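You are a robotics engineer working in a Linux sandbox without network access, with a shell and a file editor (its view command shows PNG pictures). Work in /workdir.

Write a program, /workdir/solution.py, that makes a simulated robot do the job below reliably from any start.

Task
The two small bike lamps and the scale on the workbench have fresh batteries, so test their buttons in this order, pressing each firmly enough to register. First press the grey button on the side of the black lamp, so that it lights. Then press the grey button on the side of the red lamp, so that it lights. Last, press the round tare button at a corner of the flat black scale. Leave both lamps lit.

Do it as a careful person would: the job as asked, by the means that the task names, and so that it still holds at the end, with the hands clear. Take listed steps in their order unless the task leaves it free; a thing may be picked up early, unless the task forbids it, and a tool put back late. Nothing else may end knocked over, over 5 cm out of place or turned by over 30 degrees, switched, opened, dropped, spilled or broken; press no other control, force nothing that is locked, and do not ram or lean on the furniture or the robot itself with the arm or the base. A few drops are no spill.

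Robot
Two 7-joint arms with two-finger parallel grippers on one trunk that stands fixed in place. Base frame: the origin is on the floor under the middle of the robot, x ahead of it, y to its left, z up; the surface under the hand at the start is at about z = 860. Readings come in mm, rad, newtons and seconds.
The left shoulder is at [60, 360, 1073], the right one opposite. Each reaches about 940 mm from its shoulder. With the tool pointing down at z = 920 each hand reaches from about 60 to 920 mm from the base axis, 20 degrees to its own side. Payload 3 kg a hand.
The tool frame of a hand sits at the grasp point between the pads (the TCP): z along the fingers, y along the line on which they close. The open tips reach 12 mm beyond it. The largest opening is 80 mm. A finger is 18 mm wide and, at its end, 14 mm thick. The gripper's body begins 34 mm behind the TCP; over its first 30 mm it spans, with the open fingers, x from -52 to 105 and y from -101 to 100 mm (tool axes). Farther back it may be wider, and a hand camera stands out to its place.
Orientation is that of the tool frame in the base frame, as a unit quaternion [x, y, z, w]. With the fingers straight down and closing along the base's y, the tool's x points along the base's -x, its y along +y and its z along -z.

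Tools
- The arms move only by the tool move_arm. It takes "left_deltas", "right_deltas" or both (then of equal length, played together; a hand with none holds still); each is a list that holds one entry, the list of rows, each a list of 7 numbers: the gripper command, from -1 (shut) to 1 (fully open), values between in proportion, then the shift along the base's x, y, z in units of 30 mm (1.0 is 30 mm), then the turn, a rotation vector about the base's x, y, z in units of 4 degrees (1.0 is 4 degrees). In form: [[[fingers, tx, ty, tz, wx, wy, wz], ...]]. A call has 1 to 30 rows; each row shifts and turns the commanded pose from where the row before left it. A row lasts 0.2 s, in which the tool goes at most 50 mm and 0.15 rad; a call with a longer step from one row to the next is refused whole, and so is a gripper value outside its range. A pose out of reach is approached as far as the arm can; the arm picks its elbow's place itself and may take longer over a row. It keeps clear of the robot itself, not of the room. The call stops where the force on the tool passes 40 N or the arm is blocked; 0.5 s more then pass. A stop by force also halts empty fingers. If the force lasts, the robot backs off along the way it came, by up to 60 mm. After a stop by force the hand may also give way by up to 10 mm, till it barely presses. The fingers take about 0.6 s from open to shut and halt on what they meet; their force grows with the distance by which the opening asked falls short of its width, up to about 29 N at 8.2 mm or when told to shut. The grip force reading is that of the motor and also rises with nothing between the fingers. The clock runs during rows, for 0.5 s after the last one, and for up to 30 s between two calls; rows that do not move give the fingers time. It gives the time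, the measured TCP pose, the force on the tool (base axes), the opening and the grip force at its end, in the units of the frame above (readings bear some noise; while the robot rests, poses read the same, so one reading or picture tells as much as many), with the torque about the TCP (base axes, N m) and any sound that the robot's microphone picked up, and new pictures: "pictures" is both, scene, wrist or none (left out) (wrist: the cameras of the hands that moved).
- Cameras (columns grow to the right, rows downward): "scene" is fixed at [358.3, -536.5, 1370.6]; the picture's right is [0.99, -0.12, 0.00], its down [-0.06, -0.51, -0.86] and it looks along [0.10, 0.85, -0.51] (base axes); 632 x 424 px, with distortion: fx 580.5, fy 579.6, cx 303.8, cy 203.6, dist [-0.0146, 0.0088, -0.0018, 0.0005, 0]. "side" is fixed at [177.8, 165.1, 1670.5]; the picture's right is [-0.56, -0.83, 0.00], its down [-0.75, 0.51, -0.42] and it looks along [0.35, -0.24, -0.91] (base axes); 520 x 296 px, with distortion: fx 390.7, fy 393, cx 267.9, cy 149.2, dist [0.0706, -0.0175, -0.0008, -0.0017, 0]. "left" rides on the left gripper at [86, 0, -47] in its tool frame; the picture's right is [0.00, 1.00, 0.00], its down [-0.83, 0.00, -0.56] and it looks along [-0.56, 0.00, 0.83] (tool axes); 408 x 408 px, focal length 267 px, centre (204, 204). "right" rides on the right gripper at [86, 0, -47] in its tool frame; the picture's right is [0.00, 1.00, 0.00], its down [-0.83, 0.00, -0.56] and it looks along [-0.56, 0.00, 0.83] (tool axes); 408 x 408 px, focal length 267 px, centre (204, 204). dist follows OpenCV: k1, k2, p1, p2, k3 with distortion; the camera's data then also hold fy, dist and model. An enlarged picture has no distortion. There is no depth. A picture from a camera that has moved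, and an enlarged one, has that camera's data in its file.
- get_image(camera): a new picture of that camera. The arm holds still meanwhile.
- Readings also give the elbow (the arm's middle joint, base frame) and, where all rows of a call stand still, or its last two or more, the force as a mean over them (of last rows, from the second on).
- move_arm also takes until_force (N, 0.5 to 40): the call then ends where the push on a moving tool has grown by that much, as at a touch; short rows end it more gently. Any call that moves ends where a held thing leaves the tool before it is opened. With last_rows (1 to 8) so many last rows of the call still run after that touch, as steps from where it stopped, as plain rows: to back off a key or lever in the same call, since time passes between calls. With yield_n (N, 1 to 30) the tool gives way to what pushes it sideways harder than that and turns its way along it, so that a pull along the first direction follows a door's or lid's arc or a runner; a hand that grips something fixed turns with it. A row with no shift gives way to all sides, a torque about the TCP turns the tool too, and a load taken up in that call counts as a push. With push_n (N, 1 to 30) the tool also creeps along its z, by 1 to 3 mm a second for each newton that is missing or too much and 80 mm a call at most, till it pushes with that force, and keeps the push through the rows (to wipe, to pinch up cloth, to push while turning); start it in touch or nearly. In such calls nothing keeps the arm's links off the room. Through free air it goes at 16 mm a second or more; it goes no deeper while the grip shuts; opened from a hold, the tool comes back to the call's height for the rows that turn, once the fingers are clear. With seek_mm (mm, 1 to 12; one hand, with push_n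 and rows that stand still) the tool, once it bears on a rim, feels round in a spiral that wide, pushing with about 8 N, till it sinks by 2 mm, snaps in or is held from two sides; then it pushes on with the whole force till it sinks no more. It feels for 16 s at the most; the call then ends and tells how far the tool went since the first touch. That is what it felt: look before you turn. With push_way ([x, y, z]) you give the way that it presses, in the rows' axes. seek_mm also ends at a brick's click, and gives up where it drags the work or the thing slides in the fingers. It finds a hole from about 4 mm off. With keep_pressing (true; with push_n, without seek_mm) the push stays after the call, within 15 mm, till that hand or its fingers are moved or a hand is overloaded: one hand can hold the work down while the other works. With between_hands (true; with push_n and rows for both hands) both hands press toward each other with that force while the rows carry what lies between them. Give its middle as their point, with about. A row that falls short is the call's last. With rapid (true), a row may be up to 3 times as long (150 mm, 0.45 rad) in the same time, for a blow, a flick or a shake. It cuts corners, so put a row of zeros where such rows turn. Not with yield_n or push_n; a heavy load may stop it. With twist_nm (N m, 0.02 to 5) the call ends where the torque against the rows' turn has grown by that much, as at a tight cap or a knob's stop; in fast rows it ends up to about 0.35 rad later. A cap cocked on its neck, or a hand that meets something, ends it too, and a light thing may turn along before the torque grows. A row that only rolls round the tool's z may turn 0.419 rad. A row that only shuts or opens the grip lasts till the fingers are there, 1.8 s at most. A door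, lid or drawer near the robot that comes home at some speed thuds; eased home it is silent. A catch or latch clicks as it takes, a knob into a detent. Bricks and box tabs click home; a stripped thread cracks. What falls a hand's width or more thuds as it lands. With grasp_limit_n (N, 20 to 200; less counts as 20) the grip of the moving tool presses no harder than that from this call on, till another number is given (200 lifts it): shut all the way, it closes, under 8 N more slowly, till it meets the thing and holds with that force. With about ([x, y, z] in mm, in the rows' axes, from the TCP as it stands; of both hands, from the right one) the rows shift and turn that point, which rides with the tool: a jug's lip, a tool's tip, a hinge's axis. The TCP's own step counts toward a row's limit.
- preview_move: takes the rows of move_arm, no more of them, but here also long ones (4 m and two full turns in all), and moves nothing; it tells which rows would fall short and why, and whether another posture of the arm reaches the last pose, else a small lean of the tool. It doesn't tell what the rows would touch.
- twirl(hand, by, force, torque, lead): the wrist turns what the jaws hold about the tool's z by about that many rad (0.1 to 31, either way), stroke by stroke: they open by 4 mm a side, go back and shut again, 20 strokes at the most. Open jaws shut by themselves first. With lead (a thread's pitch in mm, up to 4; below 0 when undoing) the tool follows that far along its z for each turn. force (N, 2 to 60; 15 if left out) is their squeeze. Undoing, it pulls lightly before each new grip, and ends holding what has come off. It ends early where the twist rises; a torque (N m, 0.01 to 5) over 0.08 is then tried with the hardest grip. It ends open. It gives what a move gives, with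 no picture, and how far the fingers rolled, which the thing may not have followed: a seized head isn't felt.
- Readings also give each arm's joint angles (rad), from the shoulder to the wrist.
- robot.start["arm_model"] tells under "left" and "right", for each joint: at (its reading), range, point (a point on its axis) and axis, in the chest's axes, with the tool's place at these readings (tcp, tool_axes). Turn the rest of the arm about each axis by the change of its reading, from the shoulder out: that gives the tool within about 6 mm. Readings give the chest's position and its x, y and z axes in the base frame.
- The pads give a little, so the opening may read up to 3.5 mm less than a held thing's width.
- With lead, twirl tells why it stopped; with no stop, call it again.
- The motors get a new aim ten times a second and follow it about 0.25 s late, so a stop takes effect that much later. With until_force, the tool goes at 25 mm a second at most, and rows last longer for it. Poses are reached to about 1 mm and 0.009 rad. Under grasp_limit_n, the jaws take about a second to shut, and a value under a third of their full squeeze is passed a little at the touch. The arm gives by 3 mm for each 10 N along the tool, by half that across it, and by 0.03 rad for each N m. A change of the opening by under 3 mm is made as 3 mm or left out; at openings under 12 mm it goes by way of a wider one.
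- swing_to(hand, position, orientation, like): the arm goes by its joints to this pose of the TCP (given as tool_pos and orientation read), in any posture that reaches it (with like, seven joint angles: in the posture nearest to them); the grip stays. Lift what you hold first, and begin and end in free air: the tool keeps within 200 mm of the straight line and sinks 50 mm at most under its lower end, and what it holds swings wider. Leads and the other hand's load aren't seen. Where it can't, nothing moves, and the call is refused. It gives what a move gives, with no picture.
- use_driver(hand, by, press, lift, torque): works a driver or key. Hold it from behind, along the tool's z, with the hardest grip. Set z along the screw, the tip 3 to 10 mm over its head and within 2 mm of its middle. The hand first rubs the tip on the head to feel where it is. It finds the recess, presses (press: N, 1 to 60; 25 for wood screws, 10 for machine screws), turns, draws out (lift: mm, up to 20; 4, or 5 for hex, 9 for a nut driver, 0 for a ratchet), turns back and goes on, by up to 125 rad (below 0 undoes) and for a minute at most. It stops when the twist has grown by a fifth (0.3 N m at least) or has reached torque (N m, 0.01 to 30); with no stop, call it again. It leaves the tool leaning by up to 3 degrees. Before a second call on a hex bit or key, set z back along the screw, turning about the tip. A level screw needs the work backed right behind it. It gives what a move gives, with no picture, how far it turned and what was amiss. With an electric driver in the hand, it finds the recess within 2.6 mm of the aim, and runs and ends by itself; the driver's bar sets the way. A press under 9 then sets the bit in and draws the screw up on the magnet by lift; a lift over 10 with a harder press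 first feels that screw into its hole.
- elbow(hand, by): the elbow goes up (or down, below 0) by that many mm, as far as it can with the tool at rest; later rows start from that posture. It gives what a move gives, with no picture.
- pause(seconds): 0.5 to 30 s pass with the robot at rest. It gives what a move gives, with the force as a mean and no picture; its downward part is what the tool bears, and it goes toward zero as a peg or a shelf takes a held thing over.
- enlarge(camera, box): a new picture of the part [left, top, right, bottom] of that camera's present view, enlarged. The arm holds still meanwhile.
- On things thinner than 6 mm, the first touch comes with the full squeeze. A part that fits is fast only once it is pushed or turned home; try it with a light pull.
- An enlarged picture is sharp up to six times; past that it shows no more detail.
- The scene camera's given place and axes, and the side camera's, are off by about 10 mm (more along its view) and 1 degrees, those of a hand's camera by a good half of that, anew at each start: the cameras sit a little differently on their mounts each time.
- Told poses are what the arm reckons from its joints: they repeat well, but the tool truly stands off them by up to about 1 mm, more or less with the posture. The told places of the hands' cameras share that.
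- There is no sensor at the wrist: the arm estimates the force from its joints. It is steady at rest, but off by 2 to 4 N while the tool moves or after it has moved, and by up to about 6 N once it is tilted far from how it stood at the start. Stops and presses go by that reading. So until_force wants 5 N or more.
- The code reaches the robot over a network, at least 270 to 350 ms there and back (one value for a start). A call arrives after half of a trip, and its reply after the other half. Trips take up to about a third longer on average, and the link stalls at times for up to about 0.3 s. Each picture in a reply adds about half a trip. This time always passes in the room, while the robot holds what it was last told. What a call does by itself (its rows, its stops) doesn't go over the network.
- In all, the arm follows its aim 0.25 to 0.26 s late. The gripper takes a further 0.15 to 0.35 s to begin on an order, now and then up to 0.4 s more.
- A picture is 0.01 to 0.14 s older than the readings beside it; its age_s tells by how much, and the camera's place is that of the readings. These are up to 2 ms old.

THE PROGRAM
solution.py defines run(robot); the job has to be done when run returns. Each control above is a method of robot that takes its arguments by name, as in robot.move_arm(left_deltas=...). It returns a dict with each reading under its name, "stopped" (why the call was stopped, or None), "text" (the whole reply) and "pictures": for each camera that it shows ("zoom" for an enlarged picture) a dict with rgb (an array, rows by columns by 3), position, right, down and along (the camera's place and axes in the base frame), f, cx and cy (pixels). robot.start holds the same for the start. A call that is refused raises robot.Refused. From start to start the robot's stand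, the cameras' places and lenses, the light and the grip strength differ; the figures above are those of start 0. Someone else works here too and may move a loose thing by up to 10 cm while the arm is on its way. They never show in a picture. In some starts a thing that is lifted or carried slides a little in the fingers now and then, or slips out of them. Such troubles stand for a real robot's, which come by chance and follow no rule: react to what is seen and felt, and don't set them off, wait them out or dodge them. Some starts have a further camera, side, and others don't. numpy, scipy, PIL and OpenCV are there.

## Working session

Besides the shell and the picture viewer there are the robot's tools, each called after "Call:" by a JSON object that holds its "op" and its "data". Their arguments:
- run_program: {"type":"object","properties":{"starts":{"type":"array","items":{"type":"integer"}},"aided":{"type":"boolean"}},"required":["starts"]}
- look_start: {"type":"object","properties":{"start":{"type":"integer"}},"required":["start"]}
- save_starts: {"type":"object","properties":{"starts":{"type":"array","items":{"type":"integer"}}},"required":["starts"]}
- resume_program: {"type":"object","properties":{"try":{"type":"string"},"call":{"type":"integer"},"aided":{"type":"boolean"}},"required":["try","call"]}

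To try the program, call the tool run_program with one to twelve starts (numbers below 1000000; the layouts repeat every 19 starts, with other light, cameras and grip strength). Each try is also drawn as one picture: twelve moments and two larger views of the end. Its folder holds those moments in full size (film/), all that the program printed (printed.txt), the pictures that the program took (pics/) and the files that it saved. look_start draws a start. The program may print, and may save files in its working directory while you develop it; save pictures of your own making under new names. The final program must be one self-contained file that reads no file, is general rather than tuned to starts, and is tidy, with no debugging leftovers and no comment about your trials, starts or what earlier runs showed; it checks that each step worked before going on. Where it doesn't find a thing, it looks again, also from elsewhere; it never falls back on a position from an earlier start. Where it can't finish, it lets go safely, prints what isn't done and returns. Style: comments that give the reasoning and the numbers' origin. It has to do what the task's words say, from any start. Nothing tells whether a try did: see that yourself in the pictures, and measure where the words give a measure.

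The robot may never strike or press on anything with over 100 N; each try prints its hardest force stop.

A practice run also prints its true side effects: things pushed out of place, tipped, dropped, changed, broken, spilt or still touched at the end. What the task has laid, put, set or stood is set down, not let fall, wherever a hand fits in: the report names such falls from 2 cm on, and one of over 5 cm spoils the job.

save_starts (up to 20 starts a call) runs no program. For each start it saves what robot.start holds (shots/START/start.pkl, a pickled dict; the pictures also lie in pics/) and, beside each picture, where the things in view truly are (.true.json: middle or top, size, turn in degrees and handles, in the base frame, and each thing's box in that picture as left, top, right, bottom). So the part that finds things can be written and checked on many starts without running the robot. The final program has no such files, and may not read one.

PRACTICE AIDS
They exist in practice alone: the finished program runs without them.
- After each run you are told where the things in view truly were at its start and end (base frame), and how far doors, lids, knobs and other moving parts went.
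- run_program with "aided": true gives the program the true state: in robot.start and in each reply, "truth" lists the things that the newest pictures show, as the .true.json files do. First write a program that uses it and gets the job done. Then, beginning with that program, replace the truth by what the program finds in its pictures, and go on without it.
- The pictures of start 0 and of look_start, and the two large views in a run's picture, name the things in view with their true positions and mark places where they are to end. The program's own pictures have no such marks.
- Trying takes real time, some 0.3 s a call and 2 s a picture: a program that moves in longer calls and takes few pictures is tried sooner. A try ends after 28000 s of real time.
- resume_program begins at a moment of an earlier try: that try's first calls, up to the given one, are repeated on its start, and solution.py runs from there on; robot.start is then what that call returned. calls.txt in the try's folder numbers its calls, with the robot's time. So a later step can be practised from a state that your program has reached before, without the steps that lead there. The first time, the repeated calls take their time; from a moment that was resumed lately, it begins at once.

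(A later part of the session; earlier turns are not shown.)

```bash
cd /workdir && cat dev/main.py
```

```text
"""Light the black bike lamp, then the red one, then tare the scale.

The lamps stand upright and are so light that a poke would tip them. So a hand
comes down over a lamp until its palm steadies the top, and pinches the lamp
between its button and the mounting ring opposite. The tare button is pressed
from above with shut fingers. Everything is found in the hand cameras, whose
mounts are first measured against the hands' own finger pads.

Lengths are in mm, angles in rad, places in the base frame.
"""
from collections import namedtuple

import cv2
import numpy as np
from scipy.spatial.transform import Rotation

BENCH = 860.0  # height of the bench top, as given

# The lamp, measured in close pictures. Its own frame has the origin under the
# middle of the lens, and x from the button (at -17) to the ring (out to +38).
LAMP_HEIGHT = 88.0
LENS_HEIGHT = 85.5
HEAD_RADIUS = 19.5
PINCH_MIDDLE = 10.5  # halfway between the button's face and the ring's far side

# The scale, measured likewise: a 17 mm button with a white T, and in line with
# it a display of 60 by 24 mm.
TARE_TOP = BENCH + 21.0
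DISPLAY_TOP = BENCH + 19.0
DISPLAY_OFFSET = 55.0

# The gripper, as given: tips and palm along the tool's z, and the body's outline.
TIP, PALM = 12.0, 34.0
BODY_X, BODY_Y = (-52.0, 105.0), 101.0
OPEN = 80.0
SHOULDER = np.array([60.0, 360.0])  # the left one; the right one is its mirror image

# Heights of the TCP. A close look is taken with the tips 18 mm above the lamps.
CLOSE_LOOK = BENCH + LAMP_HEIGHT + TIP + 18
TRAVEL = BENCH + 190

# Poses (x, y, z, yaw) for the left hand, mirrored for the right. The idle hand
# waits out at its own side. The first lookout shows the middle of the bench;
# the others show its side, its front and its back from other angles.
PARKED = (430, 470, 1150, 0.0)
LOOKOUTS = ((500, 30, 1180, 0.0), (510, 220, 1150, -0.5), (400, 80, 1150, 0.0), (620, 100, 1180, -0.3))

ATTEMPTS = 5  # for each step

Lamp = namedtuple("Lamp", "xy turn lit")  # turn: heading from button to ring
Tare = namedtuple("Tare", "xy zero")  # zero: the display reads "0 g"


class Trouble(Exception):
    """A step did not go as planned; it may be tried afresh."""


# ---------------------------------------------------------------- geometry

def heading(angle):
    return np.array([np.cos(angle), np.sin(angle)])


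def wrap(angle):
    return (angle + np.pi) % (2 * np.pi) - np.pi


def about_z(angle):
    c, s = np.cos(angle), np.sin(angle)
    return np.array([[c, -s, 0], [s, c, 0], [0, 0, 1]])


def turned(points, angles):
    """Plane points turned by each of the angles; the angle is the first index."""
    return np.stack([points @ about_z(angle)[:2, :2].T for angle in angles])


def at_height(xy, z):
    xy = np.asarray(xy, float)
    return np.concatenate([xy, np.full(xy.shape[:-1] + (1,), float(z))], axis=-1)


def grid(*axes):
    return np.stack(np.meshgrid(*axes, indexing="ij"), axis=-1)


def circle(radius, count):
    return radius * heading((np.arange(count) + 0.5) * 2 * np.pi / count).T


def bench_grid(step):
    """Places on the bench, as far as the arms can work."""
    return grid(np.arange(300.0, 880, step), np.arange(-600.0, 600, step))


# ---------------------------------------------------------------- pictures

def sample(image, uv, outside=0.0):
    """A one-channel image's values at an array of (column, row) places."""
    flat = np.asarray(uv, np.float32).reshape(-1, 2)
    rows = np.resize(flat, (len(flat) // 1024 + 1, 1024, 2))  # remap wants a 2-D map
    values = cv2.remap(image, rows, None, cv2.INTER_LINEAR, borderValue=outside)
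    return values.ravel()[:len(flat)].reshape(np.shape(uv)[:-1])


def peaks(score, apart, count):
    """Indices of the highest maxima of a 2-D map, best first."""
    rest, found = score.copy(), []
    for _ in range(count):
        i, j = np.unravel_index(rest.argmax(), rest.shape)
        found.append((i, j))
        rest[max(i - apart, 0):i + apart + 1, max(j - apart, 0):j + apart + 1] = -np.inf
    return found


def camera_axes(picture):
    return np.array([picture["right"], picture["down"], picture["along"]], float)


def pixels(picture, points):
    """Where points in the camera's own axes (right, down, along) show."""
    depth = np.maximum(points[..., 2:], 1.0)
    return picture["f"] * points[..., :2] / depth + [picture["cx"] - 0.5, picture["cy"] - 0.5]


class Mount:
    """How a camera sits on its hand.

    The told place can be off by over 10 mm, too much for a 12 mm button. But the
    open fingers' dark pads are in every picture at a known place, so the camera
    is shifted and rolled until their outline fits. The tilt that is left costs
    only about 1 mm at a lamp, since that stands right by the pads.
    """

    def __init__(self, picture, tcp, tool_axes):
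        self.told_place = (np.asarray(picture["position"]) - tcp) @ tool_axes
        self.told_axes = camera_axes(picture) @ tool_axes
        self.shift, self.roll = np.zeros(3), 0.0  # in the camera's own axes
        self.pictures = [picture]
        self.measured = False

    def seen(self, points, shift, roll):
        """Points of the tool in the camera's axes."""
        return ((points - self.told_place) @ self.told_axes.T - shift) @ about_z(roll).T

    def learn(self, picture):
        """Add a picture with open fingers; from three on, try to measure the mount."""
        self.pictures.append(picture)
        if len(self.pictures) < 3:
            return
        # The brightest value over the pictures drops dark things behind the pads.
        grey = np.log(np.max([p["rgb"].mean(axis=2) for p in self.pictures], axis=0) + 12).astype(np.float32)

        # The outline of a pad (tool axes, measured in pictures): a block 18 wide
        # and 9 thick, from 5.3 behind the TCP to the chamfer at its tip.
        corners = np.array([(9, 1, 9), (9, 9, 9), (9, 9, -5.3), (-9, 9, -5.3), (-9, 0, -5.3), (-9, 0, 0)])
        corners[:, 1] += OPEN / 2
        points = np.linspace(corners[:-1], corners[1:], 10)[1:-1].reshape(-1, 3)
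        ways = np.tile(np.diff(corners, axis=0), (8, 1))
        points, ways = np.vstack([points, points * [1, -1, 1]]), np.vstack([ways, ways * [-1, 1, -1]])
        along = pixels(picture, self.seen(points + 0.01 * ways, 0, 0)) - pixels(picture, self.seen(points, 0, 0))
        outward = along[:, ::-1] * [1, -1] / np.linalg.norm(along, axis=1, keepdims=True)

        shift, roll = np.zeros(3), 0.0
        for reach, step, roll_step, blur in ((18, 1.2, 0.02, 2.0), (1.5, 0.25, 0.006, 1.0)):
            smooth = cv2.GaussianBlur(grey, (0, 0), blur)
            shifts = shift + grid(*[np.arange(-reach, reach + 0.01, step)] * 3).reshape(-1, 3)
            tried = []
            for angle in roll + roll_step * np.arange(-2, 3):
                uv = pixels(picture, self.seen(points, shifts[:, None], angle))
                rise = sample(smooth, uv + blur * outward, np.nan) - sample(smooth, uv - blur * outward, np.nan)
                fits = np.nan_to_num(np.tanh(rise / 0.4)).mean(axis=1)  # capped, so every edge counts
                tried.append((fits.max(), shifts[fits.argmax()], angle))
            fit, shift, roll = max(tried, key=lambda t: t[0])
        if fit > 0.55:  # the pads give about 0.75, chance edges under 0.45
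            self.shift, self.roll, self.measured = shift, roll, True


class View:
    """A picture with its true camera pose and, for each pixel, colour evidence.

    Evidence runs from -1 (no) to 1 (yes). It comes from log ratios, against the
    wood in the same picture, so that exposure and colour cast drop out. Each
    threshold lies about halfway between the wood and the colour sought.
    """

    def __init__(self, picture, mount, opening):
        self.picture = picture
        self.position = np.asarray(picture["position"], float) + mount.shift @ camera_axes(picture)
        self.axes = about_z(mount.roll) @ camera_axes(picture)

        rgb = cv2.GaussianBlur(picture["rgb"].astype(np.float32), (0, 0), 0.6)
        r, g, b = self.channels = [np.log(rgb[..., i] + 8) for i in range(3)]
        value, warmth, rose = np.max([r, g, b], axis=0), r - b, r - 2 * g + b
        wood = (warmth >= min(0.25, np.percentile(warmth, 70))) & (r - g <= max(0.5, np.percentile(r - g, 80)))

        def over_wood(image):
            return image - np.median(image[wood])

        self.light = over_wood(g)
        self.green = g - (r + b) / 2

        # The fingers hide the bench, and look much like the black lamp.
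        self.clear = np.ones_like(g)
        for side in (1, -1):
            finger = np.array([(x, side * (opening / 2 + y), z) for x in (-10, 10)
                               for y, z in ((-1, 13), (15, 13), (-1, -7), (21, -5), (55, -30), (20, -30))])
            uv = pixels(picture, mount.seen(finger, mount.shift, mount.roll))
            cv2.fillConvexPoly(self.clear, cv2.convexHull(uv.astype(np.int32)), 0.0)

        def evidence(excess):
            return (np.clip(excess, -1, 1) * self.clear).astype(np.float32)

        self.red = evidence((r - g - 0.62) / 0.25)
        self.dark = np.minimum(evidence((-0.72 - over_wood(value)) / 0.25), -self.red)
        self.bright = evidence((over_wood(value) - 0.3) / 0.1)
        self.neutral = evidence((0.55 * np.median(warmth[wood]) - warmth) / 0.12)
        self.grey = np.minimum(self.neutral, evidence((over_wood(b) + 0.45) / 0.2))
        self.pale = np.minimum(self.neutral, -self.dark)
        self.pink = np.minimum(evidence((over_wood(rose) - 0.2) / 0.12), -self.dark)

    def project(self, points):
        return pixels(self.picture, (points - self.position) @ self.axes.T)

    def read(self, image, xy, z, outside=0.0):
        """An image's values at places in the level plane at height z."""
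        return sample(image, self.project(at_height(xy, z)), outside)


# ---------------------------------------------------------------- finding the lamps

def lamp_parts():
    """Each part of a lamp as an array of convex pieces, in the lamp's frame."""
    def piece(*layers):
        return np.vstack([at_height(outline, z) for outline, z in layers])[None]

    body = circle(5, 12) + np.sign(circle(5, 12)) * [7, 10.5]  # 24 by 31, rounded
    head = circle(HEAD_RADIUS, 24)
    ring = np.stack([at_height(circle(r, 12) + [25, 0], z) for r in (11.5, 13) for z in (46, 55)], axis=1)
    return {
        "body": piece((body, 0), (body, 72)),
        "button": np.array([[(x, y, 52 + z) for x in (-13, -16) for y, z in circle(5.5, 12)]]),
        "ring": np.concatenate([ring, np.roll(ring, 1, axis=0)], axis=1),
        "head": piece((circle(17, 24), 72), (head, 78), (head, LENS_HEIGHT)),
        "rim": piece((head, LENS_HEIGHT)),
        "lens": piece((circle(16, 24), LENS_HEIGHT)),
    }


PARTS = lamp_parts()
LABELS = {part: i + 1 for i, part in enumerate(PARTS)}


def part_evidence(view, name):
    """For each part of that lamp, how much each pixel looks like it."""
    # The button is small, but shows the turn when the ring is hidden: it weighs double.
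    shared = {"button": np.maximum(2 * view.grey, -0.5), "ring": view.dark}
    if name == "red lamp":
        # Once lit, its lens is pink to white and its black head glows dark red.
        lens = np.max([view.pink, view.pale, view.bright], axis=0)
        return dict(shared, body=view.red, head=np.maximum(view.dark, view.red),
                    rim=np.maximum(view.dark, lens), lens=lens)
    # The black lamp's head is bare metal: its side mirrors the wood and tells nothing.
    return dict(shared, body=view.dark, head=0 * view.dark, rim=view.pale, lens=view.pale)


class LampFit:
    """Draws a lamp at a pose (x, y, turn) into a patch of the view and scores the colours."""
    SIZE, MM_PER_PIXEL = 200, 0.7  # room for the whole lamp from any side

    def __init__(self, view, name, xy):
        self.view = view
        middle = at_height(xy, BENCH + 50)
        depth = (middle - view.position) @ view.axes[2]
        self.zoom = depth / view.picture["f"] / self.MM_PER_PIXEL
        self.origin = view.project(middle) - self.SIZE / 2 / self.zoom
        uv = self.origin + grid(*[np.arange(self.SIZE)] * 2)[..., ::-1] / self.zoom
        self.evidence = {part: sample(image, uv) for part, image in part_evidence(view, name).items()}
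        # Layer 0 is for a 3 mm margin round the lamp. Dark there counts against
        # a pose, else the ring would fit anywhere on the scale or in a shadow.
        self.layers = np.stack([-np.maximum(self.evidence["ring"], 0), *(self.evidence[p] for p in PARTS)])

    def draw(self, pose):
        ring_side = (self.view.position[:2] - pose[:2]) @ heading(pose[2])
        if abs(ring_side) < 12:  # between the body's two faces: it hides a bit of both
            far_to_near = ["ring", "button", "body"]
        else:
            far_to_near = ["button", "body", "ring"] if ring_side > 0 else ["ring", "body", "button"]
        labels = np.zeros((self.SIZE, self.SIZE), np.uint8)
        for part in far_to_near + ["head", "rim", "lens"]:
            uv = self.view.project(PARTS[part] @ about_z(pose[2]).T + at_height(pose[:2], BENCH))
            for piece in ((uv - self.origin) * self.zoom * 16).astype(np.int32):
                cv2.fillConvexPoly(labels, cv2.convexHull(piece), LABELS[part], shift=4)
        return labels

    def score(self, pose):
        labels = self.draw(pose)
        rows, columns = np.nonzero(cv2.dilate(labels, np.ones((9, 9), np.uint8)))
        return self.layers[labels[rows, columns], rows, columns].sum()

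    def climb(self, pose, steps):
        """Improve a pose by ever smaller steps; 0.06 rad moves the ring by 1.5 mm."""
        moves = np.diag([1, 1, 0.06])
        best = self.score(pose)
        for step in steps:
            improved = True
            while improved:
                improved = False
                for move in step * np.vstack([moves, -moves]):
                    score = self.score(pose + move)
                    if score > best:
                        best, pose, improved = score, pose + move, True
        return best, pose

    def agreement(self, pose, part):
        """Mean evidence of a part; 0 if it is hidden."""
        values = self.evidence[part][self.draw(pose) == LABELS[part]]
        return values.mean() if len(values) else 0.0

    def outline(self, pose):
        """Share of the drawn outline that lies on a change of colour."""
        solid = cv2.GaussianBlur((self.draw(pose) > 0).astype(np.float32), (0, 0), 2)
        rows, columns = np.nonzero(abs(solid - 0.5) < 0.1)
        if not len(rows):
            return 0.0
        across = np.stack(np.gradient(solid)[::-1], axis=-1)[rows, columns]
        across *= 3.5 / self.zoom / (np.linalg.norm(across, axis=1, keepdims=True) + 1e-9)
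        uv = self.origin + np.stack([columns, rows], axis=1) / self.zoom
        change = [abs(sample(c, uv + across, np.nan) - sample(c, uv - across, np.nan)) for c in self.view.channels]
< truncated lines 331-386 >
... -1)]
                    + [grid([side * (30 + beyond)], short).reshape(-1, 2) for side in (1, -1)])


def find_tare(view):
    """The tare button: a small bright mark on a plain plate, with the pale green display beside it.

    Glare turns the black plate to any grey, so only local contrast is used.
    """
    plain = np.maximum(view.dark, view.neutral)
    places = bench_grid(1.5)
    light = view.read(view.light, places, TARE_TOP)
    mark = cv2.GaussianBlur(light, (0, 0), 1.5) - cv2.GaussianBlur(light, (0, 0), 4)  # the T is 9 mm tall
    mark[cv2.blur(view.read(plain, places, TARE_TOP), (21, 21)) < 0.5] = 0

    angles = np.arange(120) * np.pi / 60
    face = grid(np.linspace(-27, 27, 12), np.linspace(-10, 10, 6)).reshape(-1, 2)
    face, around = (turned(points + [DISPLAY_OFFSET, 0], angles) for points in (face, display_border(4)))

    def contrast(image, xy):
        """For each angle, by how much the display's face tops the plate on all four sides."""
        inside = np.median(view.read(image, xy + face, DISPLAY_TOP, np.nan), axis=1)
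        return np.nan_to_num(inside - view.read(image, xy + around, DISPLAY_TOP, np.nan).mean(axis=2).max(axis=1))

    for i in peaks(mark, 10, 30):
        if mark[i] < 0.12:  # the T stands out by 0.2 and more, scratches by about 0.05
            break
        lighter = contrast(view.light, places[i])
        k = lighter.argmax()
        on_plate = view.read(plain, places[i] + around[k], DISPLAY_TOP).mean() > 0.85
        if on_plate and lighter[k] > 0.15 and contrast(view.green, places[i])[k] > 0:
            tare = read_display(view, places[i] + DISPLAY_OFFSET * heading(angles[k]), angles[k])
            if tare is not None:
                return tare
    return None


def read_display(view, middle, angle):
    """Fit the display's edges, which place the button better than its lopsided T does."""
    angles = angle + np.radians(np.arange(-8, 9))
    middles = middle + grid(*[np.arange(-7, 8)] * 2).reshape(-1, 2)
    inner, outer = (view.read(view.light, middles[:, None, None, None] + turned(display_border(beyond), angles),
                              DISPLAY_TOP) for beyond in (-1.5, 1.5))
    edges = np.tanh((inner - outer) / 0.3).mean(axis=3)
    i, k = np.unravel_index(edges.mean(axis=2).argmax(), edges.shape[:2])
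    if edges[i, k].min() < 0.2:  # a side is missing: hidden, or no display
        return None

    # "0 g" keeps within 15 mm of the middle; any longer reading inks the ends too.
    length = np.arange(-25, 26)
    text = middles[i] + turned(grid(length, np.arange(-7, 8)), angles)[k]
    ink = np.ptp(view.read(view.light, text, DISPLAY_TOP), axis=1)
    zero = ink[abs(length) > 18].max() < 0.4 * ink[abs(length) < 15].max()
    return Tare(middles[i] - DISPLAY_OFFSET * heading(angles[k]), zero)


def find(view, name):
    return find_tare(view) if name == "tare button" else find_lamp(view, name)


# ---------------------------------------------------------------- the hands

class Hand:
    """One arm. Its tool always points down; at yaw 0 its camera is on the robot's side."""
    DOWN = np.diag([-1.0, 1.0, -1.0])

    def __init__(self, robot, name):
        self.robot, self.name = robot, name
        self.side = 1 if name == "left" else -1
        self.reading = robot.start
        self.asked_opening = OPEN
        self.mount = Mount(robot.start["pictures"][name], self.tcp, self.axes)

    @property
    def tcp(self):
        return np.array(self.reading[self.name + "_tool_pos"], float)

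    @property
    def axes(self):
        return Rotation.from_quat(self.reading[self.name + "_orientation"]).as_matrix()

    @property
    def yaw(self):
        return np.arctan2(-self.axes[1, 0], -self.axes[0, 0])

    @property
    def opening(self):
        return self.reading[self.name + "_opening"]

    @property
    def clicked(self):
        return "click" in str(self.reading.get("heard"))

    def play(self, rows, **options):
        """Run rows of (opening, shift, turn). Returns why they were stopped, or None."""
        deltas = [[float(v) for v in (2 * opening / OPEN - 1, *(shift / 30), *(np.degrees(turn) / 4))]
                  for opening, shift, turn in rows]
        for first in range(0, len(deltas), 30):
            self.reading = self.robot.move_arm(**{self.name + "_deltas": [deltas[first:first + 30]]}, **options)
            if self.reading["stopped"]:
                break
        return self.reading["stopped"]

    def leg(self, shift, turn=np.zeros(3), step=35.0):
        """Rows for one straight leg, within a row's limits of 50 mm and 0.15 rad."""
        count = int(max(np.linalg.norm(shift) / step, np.linalg.norm(turn) / 0.12) + 0.999)
        return [(self.asked_opening, shift / max(count, 1), turn / max(count, 1))] * count

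    def travel(self, xy, z, yaw):
        """Straight up, across and down, clear of the lamps. Only small corrections stay low."""
        start, goal = self.tcp, at_height(xy, z)
        turn = Rotation.from_matrix(about_z(yaw) @ self.DOWN @ self.axes.T).as_rotvec()
        far = np.linalg.norm((goal - start)[:2]) > 25 or np.linalg.norm(turn) > 0.4
        lowest = TRAVEL if far else CLOSE_LOOK
        up, over = (at_height(p[:2], max(p[2], lowest)) for p in (start, goal))
        rows = self.leg(up - start, step=20) + self.leg(over - up, turn) + self.leg(goal - over, step=20)
        if self.play(rows) or np.linalg.norm(self.tcp - goal) > 5:
            raise Trouble(f"the {self.name} hand did not get to {np.round(goal)}")

    def go_to(self, pose):
        """Travel to a pose that is written for the left hand."""
        x, y, z, yaw = pose
        xy = np.array([x, self.side * y])
        if np.linalg.norm(self.tcp - at_height(xy, z)) > 5:
            self.travel(xy, z, self.side * yaw)

    def shift_to(self, z, step, **options):
        """Go straight up or down. Returns why that was stopped, or None."""
        return self.play(self.leg(np.array([0, 0, z - self.tcp[2]]), step=step), **options)

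    def fingers(self, *openings, **options):
        self.asked_opening = openings[-1]
        return self.play([(opening, np.zeros(3), np.zeros(3)) for opening in openings], **options)

    def look(self):
        picture = self.robot.get_image(camera=self.name)["pictures"][self.name]
        if not self.mount.measured and self.opening > OPEN - 1:
            self.mount.learn(picture)
        return View(picture, self.mount, self.opening)

    def let_go(self):
        """Rise straight up clear of the lamps, opening first if the fingers may be round one."""
        if 0 < self.asked_opening < OPEN:
            self.fingers(OPEN)
        if self.tcp[2] < CLOSE_LOOK - 5:
            self.shift_to(CLOSE_LOOK, step=12)
        if self.asked_opening < OPEN:
            self.fingers(OPEN)

    def awkwardness(self, xy, yaw, lamps):
        """A cost, in mm, for working at that place and yaw with those lamps standing by."""
        # The last joint's range lets the camera swing far to the outer side, little to the inner.
        if not -0.7 < -self.side * yaw < 2.3:
            return np.inf
        reach = np.linalg.norm(xy - SHOULDER * [1, self.side])
        cost = 0.1 * reach + 3 * max(reach - 720, 0) + 5 * abs(yaw)  # tool down, the arm ends near 800
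        for lamp in lamps:
            x, y = (lamp.xy - xy) @ -heading(yaw), (lamp.xy - xy) @ heading(yaw + np.pi / 2)
            gap = max(BODY_X[0] - x, x - BODY_X[1], abs(y) - BODY_Y) - HEAD_RADIUS
            cost += 4 * max(30 - gap, 0)
        return cost


# ---------------------------------------------------------------- the job

LAMPS = ("black lamp", "red lamp")


def pinch_point(lamp):
    return lamp.xy + PINCH_MIDDLE * heading(lamp.turn)


def pinch_yaws(lamp):
    """The two yaws at which the fingers close across the button and the ring."""
    return wrap(lamp.turn + np.array([0.5, -0.5]) * np.pi)


class Job:
    def __init__(self, robot):
        self.robot = robot
        self.hands = [Hand(robot, "left"), Hand(robot, "right")]
        self.seen = {}  # each thing's latest sighting: only for where to look and what to keep clear of

    def take_turn(self, hand):
        """One hand works at a time; the other gets out of its way first."""
        for other in self.hands:
            if other is not hand:
                other.go_to(PARKED)

    def clear_away(self):
        for hand in sorted(self.hands, key=lambda h: h.tcp[2]):
            hand.let_go()
            hand.go_to(PARKED)

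    def survey(self, hand, lookout):
        """Look over the bench from a lookout. Returns the things found there."""
        self.take_turn(hand)
        hand.go_to(lookout)
        view = hand.look()
        found = {name: find(view, name) for name in (*LAMPS, "tare button")}
        found = {name: thing for name, thing in found.items() if thing is not None}
        self.seen.update(found)
        return found

    def search(self, name, attempt):
        """Find a thing afresh, with the hand on its side first. A new attempt starts from another lookout."""
        on_right = name in self.seen and self.seen[name].xy[1] < -60
        for hand in self.hands[::-1] if on_right else self.hands:
            for k in range(len(LOOKOUTS)):
                found = self.survey(hand, LOOKOUTS[(attempt + k) % len(LOOKOUTS)])
                if name in found:
                    return found[name]
        raise Trouble(f"the {name} is nowhere to be seen")

    def choose(self, name, xy, yaws):
        """The hand and yaw that suit best, with that hand's camera measured."""
        lamps = [self.seen[other] for other in LAMPS if other != name and other in self.seen]
        hand, yaw = min(((hand, yaw) for hand in self.hands for yaw in yaws),
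                        key=lambda option: option[0].awkwardness(xy, option[1], lamps))
        for lookout in LOOKOUTS:
            if not hand.mount.measured:
                self.survey(hand, lookout)
        if not hand.mount.measured:
            raise Trouble(f"the {hand.name} camera does not show its finger pads clearly")
        return hand, yaw

    def look_closely(self, hand, name):
        thing = find(hand.look(), name)
        if thing is None:
            raise Trouble(f"the {name} is not under the hand")
        self.seen[name] = thing
        return thing

    def hover(self, name, thing):
        """Bring a hand right over a thing, following it if it was moved meanwhile."""
        for _ in range(4):
            if name in LAMPS:
                xy, yaws = pinch_point(thing), pinch_yaws(thing)
            else:
                xy, yaws = thing.xy, np.arange(-4, 5) * np.pi / 6
            hand, yaw = self.choose(name, xy, yaws)
            self.take_turn(hand)
            hand.travel(xy, CLOSE_LOOK, yaw)
            expected, thing = thing, self.look_closely(hand, name)
            # A lookout's sighting is good to 10 mm and 0.2 rad, a close one to 2.5 mm and 0.05 rad.
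            turned_by = abs(wrap(thing.turn - expected.turn)) if name in LAMPS else 0
            if np.linalg.norm(thing.xy - expected.xy) < 12 and turned_by < 0.25:
                return hand, thing
        raise Trouble(f"the {name} is never where it was last seen")

    def pinch(self, hand, name, lamp):
        """Press a lamp's button once, and rise again."""
        yaw = min(pinch_yaws(lamp), key=lambda y: abs(wrap(y - hand.yaw)))
        hand.travel(pinch_point(lamp), CLOSE_LOOK, yaw)

        # With the palm on the lamp's top, the pads are level with the button.
        # The force limits lie just above the reading's drift of 2 to 4 N.
        resting = BENCH + LAMP_HEIGHT - PALM
        if hand.shift_to(resting + 7, step=12, until_force=8):
            raise Trouble(f"the hand met something on its way down to the {name}")
        if not still_there(hand.look(), name, lamp):
            raise Trouble(f"the {name} is not between the fingers")
        if not hand.shift_to(resting - 6, step=1, until_force=6) or abs(hand.tcp[2] - resting) > 4.5:
            raise Trouble(f"the palm did not find the top of the {name}")
        # 2 mm more bear on it with a few newtons. Without that the lamp can jump
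        # as the fingers let go, and then topple or click off again.
        hand.shift_to(hand.tcp[2] - 2, step=2)

        # Button to ring is 55 mm, and 52 with the button pressed home. Asking for
        # 48 under the lowest grip limit presses with 20 N. Then ease off in steps.
        hand.fingers(60, 48, grasp_limit_n=20)
        hand.fingers(56.5, 60, OPEN)
        hand.let_go()

    def light(self, name, attempt):
        """The button toggles, so it is pressed only after a close look shows the lamp dark."""
        hand, lamp = self.hover(name, self.search(name, attempt))
        if not lamp.lit:
            self.pinch(hand, name, lamp)
            if not self.look_closely(hand, name).lit:
                raise Trouble(f"the {name} did not light")

    def tare(self, name, attempt):
        hand, before = self.hover(name, self.search(name, attempt))
        hand.travel(before.xy, CLOSE_LOOK, hand.yaw)
        hand.fingers(0)
        touching = TARE_TOP + TIP
        if hand.shift_to(touching + 7, step=12, until_force=8):
            raise Trouble("the hand met something on its way down to the scale")
        # The button clicks at about 10 N. The way allows for its 2 mm of travel and
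        # for the arm's give; a later attempt presses a little harder.
        hand.shift_to(touching - 9, step=1, until_force=15 + 2 * attempt)
        clicked = hand.clicked
        hand.let_go()
        # The display has to read zero. If it did before, only the click tells of the press.
        if not self.look_closely(hand, name).zero or (before.zero and not clicked):
            raise Trouble("the scale did not take the tare")

    def do(self, step, name):
        """Try a step until it has been seen to work. Returns whether it has."""
        for attempt in range(ATTEMPTS):
            try:
                step(name, attempt)
                return True
            except (Trouble, self.robot.Refused) as trouble:
                print(f"Attempt {attempt + 1}: {trouble}.")
                for hand in self.hands:
                    hand.let_go()
        return False


def run(robot):
    job = Job(robot)
    steps = [(job.light, name) for name in LAMPS] + [(job.tare, "tare button")]
    try:
        job.clear_away()
        for hand in job.hands:
            hand.look()  # a second background for measuring the camera's mount
        while steps and job.do(*steps[0]):
            steps.pop(0)
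        if not steps:
            for name in LAMPS:
                if not job.search(name, 0).lit:
                    print(f"Not done: the {name} is no longer lit.")
        job.clear_away()
    except (Trouble, robot.Refused) as trouble:
        print(f"Stopped: {trouble}.")
    for _, name in steps:
        print(f"Not done: the {name} has not been pressed.")
```

```bash
cd /workdir && cat dev/wrap.py && ls runs && ls dev
```

```text
# ======== development wrapper
import pickle
_run = run
_KN = {}
def _truth(rep):
    T = rep.get('truth')
    if T:
        for t in (T if isinstance(T, list) else T['things']):
            n = t['name']
            if n in _KN and 'centre' in t and 'button' not in n and np.linalg.norm(np.subtract(t['centre'], _KN[n]['centre'])) > 6:
                _L.append(f"MOVED {n} {_KN[n]['centre']} {_KN[n].get('yaw')} -> {t['centre']} {t.get('yaw')} tilt {t.get('tilt')}")
            _KN[n] = t
_L = []
class _Spy:
    def __init__(s, r): s.r = r; s.start = r.start; s.Refused = r.Refused; _truth(r.start)
    def move_arm(s, **k):
        rep = s.r.move_arm(**k); _truth(rep)
        h = 'left' if 'left_deltas' in k else 'right'
        _L.append(f"{rep['clock']:.1f} {h} n={len(k[h+'_deltas'][0])} {[(a,b) for a,b in k.items() if 'deltas' not in a]} -> {rep[h+'_tool_pos']} F{rep[h+'_wrist_force']} o={rep[h+'_opening']} g={rep[h+'_grasp_force']} {rep.get('heard') or ''} {rep['stopped'] or ''}")
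        return rep
    def get_image(s, **k):
        rep = s.r.get_image(**k); _truth(rep); return rep
_find = find
def find(view, name):
    t = _find(view, name); e = ''
    k = {'black lamp': 'front bike lamp', 'red lamp': 'rear bike lamp'}.get(name, 'kitchen scale tare button')
    if t is not None and k in _KN:
        q = _KN[k]
        if name in LAMPS:
            a = np.radians(q['yaw'] + 90); e = f"err {np.round(t.xy - q['centre'][:2] + 9.5 * heading(a), 1)} {np.degrees(wrap(t.turn - a)):.1f}"
        else: e = f"err {np.round(t.xy - q['centre'][:2], 1)}"
    _L.append(f"   find {name}: {None if t is None else [np.round(np.asarray(x, float), 2).tolist() for x in t]} {e}")
    return t
def run(robot):
    try:
        spy = _Spy(robot)
        if 'prelude' in globals(): prelude(spy)
        _run(spy)
    except Exception:
        import traceback; _L.append(traceback.format_exc()); print('CRASH, see log')
    finally:
        open('log.txt', 'w').write('\n'.join(_L) + '\n')
002_start0
003_start0
004_start0
005_start1
005_start10
005_start11
005_start12
005_start2
005_start3
005_start4
005_start5
005_start6
005_start7
005_start8
005_start9
006_start12
007_start12
008_start12
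009_start12
010_start12
011_start12
012_start2
013_start3
014_start3
015_start2
015_start3
015_start7
016_start7
base.py
cal.py
cal2.py
collect.py
cycles.py
data.py
lampfit.py
lampres.pkl
lf2.py
lf3.py
main.py
mont.py
mounts.pkl
shifts.pkl
shifts2.pkl
sol.py
t.py
t_all.py
t_lamp.py
t_lamp2.py
t_lamp3.py
t_mount.py
t_tare.py
wrap.py
```

```bash
cd /workdir && sed -n 328,390p dev/main.py; cat runs/016_start7/log.txt | cut -c1-220 | sed -n 1,90p
```

```text
        uv = self.origin + np.stack([columns, rows], axis=1) / self.zoom
        change = [abs(sample(c, uv + across, np.nan) - sample(c, uv - across, np.nan)) for c in self.view.channels]
        return np.mean(np.nan_to_num(np.max(change, axis=0)) > 0.25)


def lamp_candidates(view, name):
    """Places where a narrow column of the body's colour carries the lens's colour."""
    evidence = part_evidence(view, name)
    places = bench_grid(4)
    away = places - view.position[:2]
    away /= np.linalg.norm(away, axis=-1, keepdims=True) + 1e-9
    across = away[..., ::-1] * [1, -1]

    def near_face(offsets):
        return np.mean([view.read(evidence["body"], places - 12 * away + offset * across, BENCH + z)
                        for offset in offsets for z in (5, 20, 35)], axis=0)

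    lens = np.mean([view.read(evidence["lens"], places + spot, BENCH + LENS_HEIGHT)
                    for spot in circle(12, 8)], axis=0)
    score = cv2.GaussianBlur(np.minimum(near_face((-8, 0, 8)), lens) - 0.4 * near_face((-26, 26)), (0, 0), 1)
    return [places[i] for i in peaks(score, 8, 4) if score[i] > 0.4]


def is_lit(view, xy):
    """A lit lens is one even glow, within 3 %; an unlit one shows its rings, by 20 % and more."""
    spots = xy + np.vstack([circle(radius, 24) for radius in range(3, 14, 2)])
    low, middle, high = np.percentile(view.read(view.light, spots, BENCH + LENS_HEIGHT), [5, 50, 95])
    return high - low < 0.1 and middle > 0


def find_lamp(view, name):
    """That lamp, if it stands in view with its lens unhidden; else None."""
    found = []
    for xy in lamp_candidates(view, name):
        fit = LampFit(view, name, xy)
        rough = [fit.climb(np.array([*xy, turn]), (3,)) for turn in np.arange(12) * np.pi / 6]
        rough.sort(key=lambda t: -t[0])
        score, pose = max((fit.climb(pose, (1.5, 0.7, 0.3)) for _, pose in rough[:4]), key=lambda t: t[0])
        unhidden = view.read(view.clear, pose[:2] + circle(16, 8), BENCH + LENS_HEIGHT).min() > 0.5
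        coloured = fit.agreement(pose, "body") > 0.3 and fit.agreement(pose, "lens") > 0.1
        if unhidden and coloured and fit.outline(pose) > 0.58:  # a lamp gives 0.7 and more, glare under 0.5
            found.append((score, Lamp(pose[:2], wrap(pose[2]), is_lit(view, pose[:2]))))
    return max(found, key=lambda t: t[0])[1] if found else None


def still_there(view, name, lamp):
    """Whether the lamp stands as expected between the fingers, where its lens is out of view."""
    fit = LampFit(view, name, lamp.xy)
    _, pose = fit.climb(np.array([*lamp.xy, lamp.turn]), (1.5, 0.7))
    return fit.agreement(pose, "body") > 0.5 and np.linalg.norm(pose[:2] - lamp.xy) < 6


# ---------------------------------------------------------------- finding the tare button

def display_border(beyond):
    """Points along each of the display's four sides, so far outside them, in its own axes."""
    long, short = np.linspace(-27, 27, 12), np.linspace(-9, 9, 12)
    return np.stack([grid(long, [side * (12 + beyond)]).reshape(-1, 2) for side in (1, -1)]
                    + [grid([side * (30 + beyond)], short).reshape(-1, 2) for side in (1, -1)])


def find_tare(view):
    """The tare button: a small bright mark on a plain plate, with the pale green display beside it.
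3.1 left n=12 [] -> [429.6, 469.6, 1149.5] F[1.4, -0.2, 0.2] o=80.0 g=0.0  
5.1 right n=6 [] -> [429.4, -469.9, 1150.7] F[-0.6, -0.2, 0.2] o=80.0 g=0.0  
9.6 left n=13 [] -> [499.5, 29.9, 1180.3] F[-0.1, 1.0, -0.5] o=80.0 g=0.1  
   find black lamp: [[620.0, -53.4], -0.06, 0.0] err [ 0.5 -3.4] -3.3
   find red lamp: [[659.5, -194.0], -0.07, 0.0] err [ 0. -4.] -4.0
   find tare button: [[594.66, 61.93], 0.0] err [ 0.7 -3.1]
16.8 left n=18 [] -> [631.2, -54.0, 978.2] F[-0.1, 0.5, 1.3] o=80.0 g=0.0  
   find black lamp: [[621.2, -50.0], -0.03, 0.0] err [1.7 0. ] -1.8
18.6 left n=1 [] -> [631.6, -50.1, 977.8] F[0.1, -0.6, 1.0] o=80.0 g=0.0  
21.7 left n=5 [('until_force', 8)] -> [632.4, -50.0, 920.6] F[-0.6, 1.0, -0.2] o=80.0 g=0.0  
25.4 left n=13 [('until_force', 6)] -> [631.6, -50.3, 913.8] F[-0.4, 0.0, 0.7] o=80.0 g=0.2  stopped in row 11 (left hand): the force on the tool changed by as much as was asked; the commanded pose now lies on the row's 
26.4 left n=1 [] -> [631.7, -50.5, 913.8] F[-1.1, 0.2, 3.7] o=80.0 g=0.1  
29.1 left n=2 [('grasp_limit_n', 20)] -> [632.3, -50.6, 913.8] F[-2.2, 1.5, 4.6] o=52.4 g=17.5 click 
31.0 left n=3 [] -> [632.3, -50.8, 913.8] F[-1.0, 0.9, 3.7] o=80.0 g=0.0  
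33.1 left n=6 [] -> [631.5, -50.3, 975.7] F[0.1, 0.8, -1.2] o=80.0 g=0.0  
   find black lamp: [[623.0, -51.2], -0.02, 1.0] err [ 1.5 -0.4] -0.0
39.0 left n=21 [] -> [428.9, 470.3, 1150.5] F[-0.5, -1.1, -0.3] o=80.0 g=0.0  
42.5 right n=13 [] -> [499.4, -30.0, 1180.8] F[-2.8, 0.2, -0.5] o=80.0 g=0.0  
   find black lamp: [[621.0, -52.0], -0.05, 1.0] err [-0.5 -1.2] -1.8
   find red lamp: [[659.7, -191.7], -0.11, 0.0] err [ 0.2 -1.7] -6.1
   find tare button: [[594.5, 63.5], 0.0] err [ 0.5 -1.5]
49.2 right n=17 [] -> [670.1, -192.4, 977.1] F[0.7, 2.0, -0.2] o=80.0 g=0.1  
   find red lamp: [[658.5, -189.1], 0.01, 0.0] err [-1.   0.9] 0.8
51.4 right n=3 [] -> [669.0, -189.3, 978.1] F[-1.8, 1.2, -0.9] o=80.0 g=0.0  
54.6 right n=5 [('until_force', 8)] -> [669.1, -189.0, 921.4] F[-2.5, 1.1, -2.7] o=80.0 g=0.1  
58.4 right n=14 [('until_force', 6)] -> [669.5, -189.1, 913.6] F[-0.7, 0.2, -1.1] o=80.0 g=0.0  stopped in row 12 (right hand): the force on the tool changed by as much as was asked; the commanded pose now lies on the ro
59.4 right n=1 [] -> [669.7, -189.1, 913.5] F[-1.4, 0.2, 1.7] o=80.0 g=0.0  
62.4 right n=2 [('grasp_limit_n', 20)] -> [669.2, -188.9, 913.6] F[-2.9, 1.8, 2.9] o=52.2 g=16.6 click, click 
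64.9 right n=3 [] -> [669.3, -188.9, 913.7] F[-1.8, 2.0, -1.3] o=80.0 g=0.0  
66.9 right n=6 [] -> [668.7, -189.0, 975.8] F[-2.1, 2.1, -0.6] o=80.0 g=0.0  
   find red lamp: [[657.2, -189.2], 0.01, 0.0] err [-1.3  0.8] 0.8
71.3 right n=14 [] -> [510.1, -220.6, 1149.6] F[-1.4, -0.8, -2.3] o=80.0 g=0.1  
   find black lamp: [[621.8, -50.9], 0.06, 1.0] err [ 0.3 -0.1] 4.3
   find red lamp: [[658.5, -189.5], 0.12, 0.0] err [0.  0.5] 7.0
   find tare button: [[595.12, 63.42], 0.0] err [ 1.1 -1.6]
76.2 right n=14 [] -> [669.2, -188.1, 978.7] F[-4.0, 0.0, -1.4] o=80.0 g=0.1  
   find red lamp: [[656.9, -188.8], 0.01, 0.0] err [-1.6  1.2] 0.8
77.9 right n=1 [] -> [667.4, -189.0, 977.9] F[-2.1, 2.1, -0.8] o=80.0 g=0.1  
81.1 right n=5 [('until_force', 8)] -> [666.8, -188.6, 920.6] F[-2.9, 0.4, 0.2] o=80.0 g=0.0  
84.8 right n=13 [('until_force', 6)] -> [667.3, -188.2, 913.6] F[-1.3, 2.3, 0.1] o=80.0 g=0.0  stopped in row 11 (right hand): the force on the tool changed by as much as was asked; the commanded pose now lies on the row
85.8 right n=1 [] -> [667.5, -188.1, 913.6] F[-1.6, 2.4, 3.1] o=80.0 g=0.0  
88.6 right n=2 [('grasp_limit_n', 20)] -> [667.5, -188.5, 913.6] F[-1.2, 3.0, 2.8] o=52.2 g=16.7 click 
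90.7 right n=3 [] -> [667.8, -188.3, 913.6] F[-1.9, 1.9, 3.2] o=80.0 g=0.1  
92.8 right n=6 [] -> [667.1, -189.0, 976.9] F[-1.1, 0.6, -2.3] o=80.0 g=0.1  
   find red lamp: [[654.6, -189.6], 0.05, 1.0] err [-1.9  0.6] 1.8
97.9 right n=18 [] -> [430.6, -470.3, 1148.9] F[-1.5, 0.9, -1.3] o=80.0 g=0.0  
101.4 left n=13 [] -> [500.7, 28.9, 1181.1] F[0.1, 1.4, -1.3] o=80.0 g=0.0  
   find black lamp: [[621.0, -53.7], -0.1, 1.0] err [-0.5 -2.9] -4.7
   find red lamp: [[655.5, -194.1], -0.02, 1.0] err [-1.  -3.9] -1.9
   find tare button: [[595.12, 61.92], 0.0] err [ 1.1 -3.1]
106.3 left n=13 [] -> [595.5, 62.1, 977.3] F[-1.4, -0.3, 1.3] o=80.0 g=0.1  
   find tare button: [[595.04, 64.51], 0.0] err [ 1.  -0.5]
108.1 left n=2 [] -> [594.4, 64.4, 977.8] F[-0.7, 0.3, 0.3] o=80.0 g=0.0  
111.7 left n=1 [] -> [594.6, 64.4, 977.7] F[-0.8, 0.4, 0.2] o=0.0 g=15.6  
115.6 left n=7 [('until_force', 8)] -> [594.4, 64.4, 900.3] F[-0.8, 0.3, 1.4] o=0.0 g=15.2  
119.8 left n=17 [('until_force', 15)] -> [594.5, 64.6, 891.2] F[-0.1, 0.7, 4.1] o=0.0 g=15.7 click stopped in row 16 (left hand): the force on the tool changed by as much as was asked; the commanded pose now lies on the 
122.2 left n=8 [] -> [594.3, 64.5, 976.6] F[-0.1, 1.2, -0.9] o=0.0 g=15.7  
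123.9 left n=1 [] -> [594.3, 64.3, 976.5] F[-0.3, 1.2, -0.9] o=79.4 g=0.1  
   find tare button: [[595.0, 64.5], 1.0] err [ 1.  -0.5]
128.0 left n=13 [] -> [500.2, 30.4, 1180.0] F[-0.5, 0.8, 0.4] o=79.4 g=0.1  
   find black lamp: [[621.0, -53.7], -0.1, 1.0] err [-0.5 -2.9] -4.8
   find red lamp: [[655.5, -194.0], -0.07, 1.0] err [-1.  -3.8] -4.8
   find tare button: [[594.04, 62.01], 1.0] err [ 0. -3.]
132.7 left n=13 [] -> [429.6, 469.9, 1149.8] F[0.1, 1.4, 1.1] o=79.4 g=0.1  
136.2 right n=13 [] -> [500.0, -29.1, 1179.9] F[-1.3, 2.8, -1.4] o=80.0 g=0.0  
   find black lamp: [[621.0, -51.7], -0.05, 1.0] err [-0.5 -0.9] -1.8
   find red lamp: [[656.4, -192.2], -0.1, 1.0] err [-0.1 -2. ] -6.9
   find tare button: [[593.16, 63.43], 1.0] err [-0.8 -1.6]
141.4 right n=13 [] -> [429.6, -469.7, 1149.8] F[-3.4, 1.5, -1.5] o=80.0 g=0.0  
```

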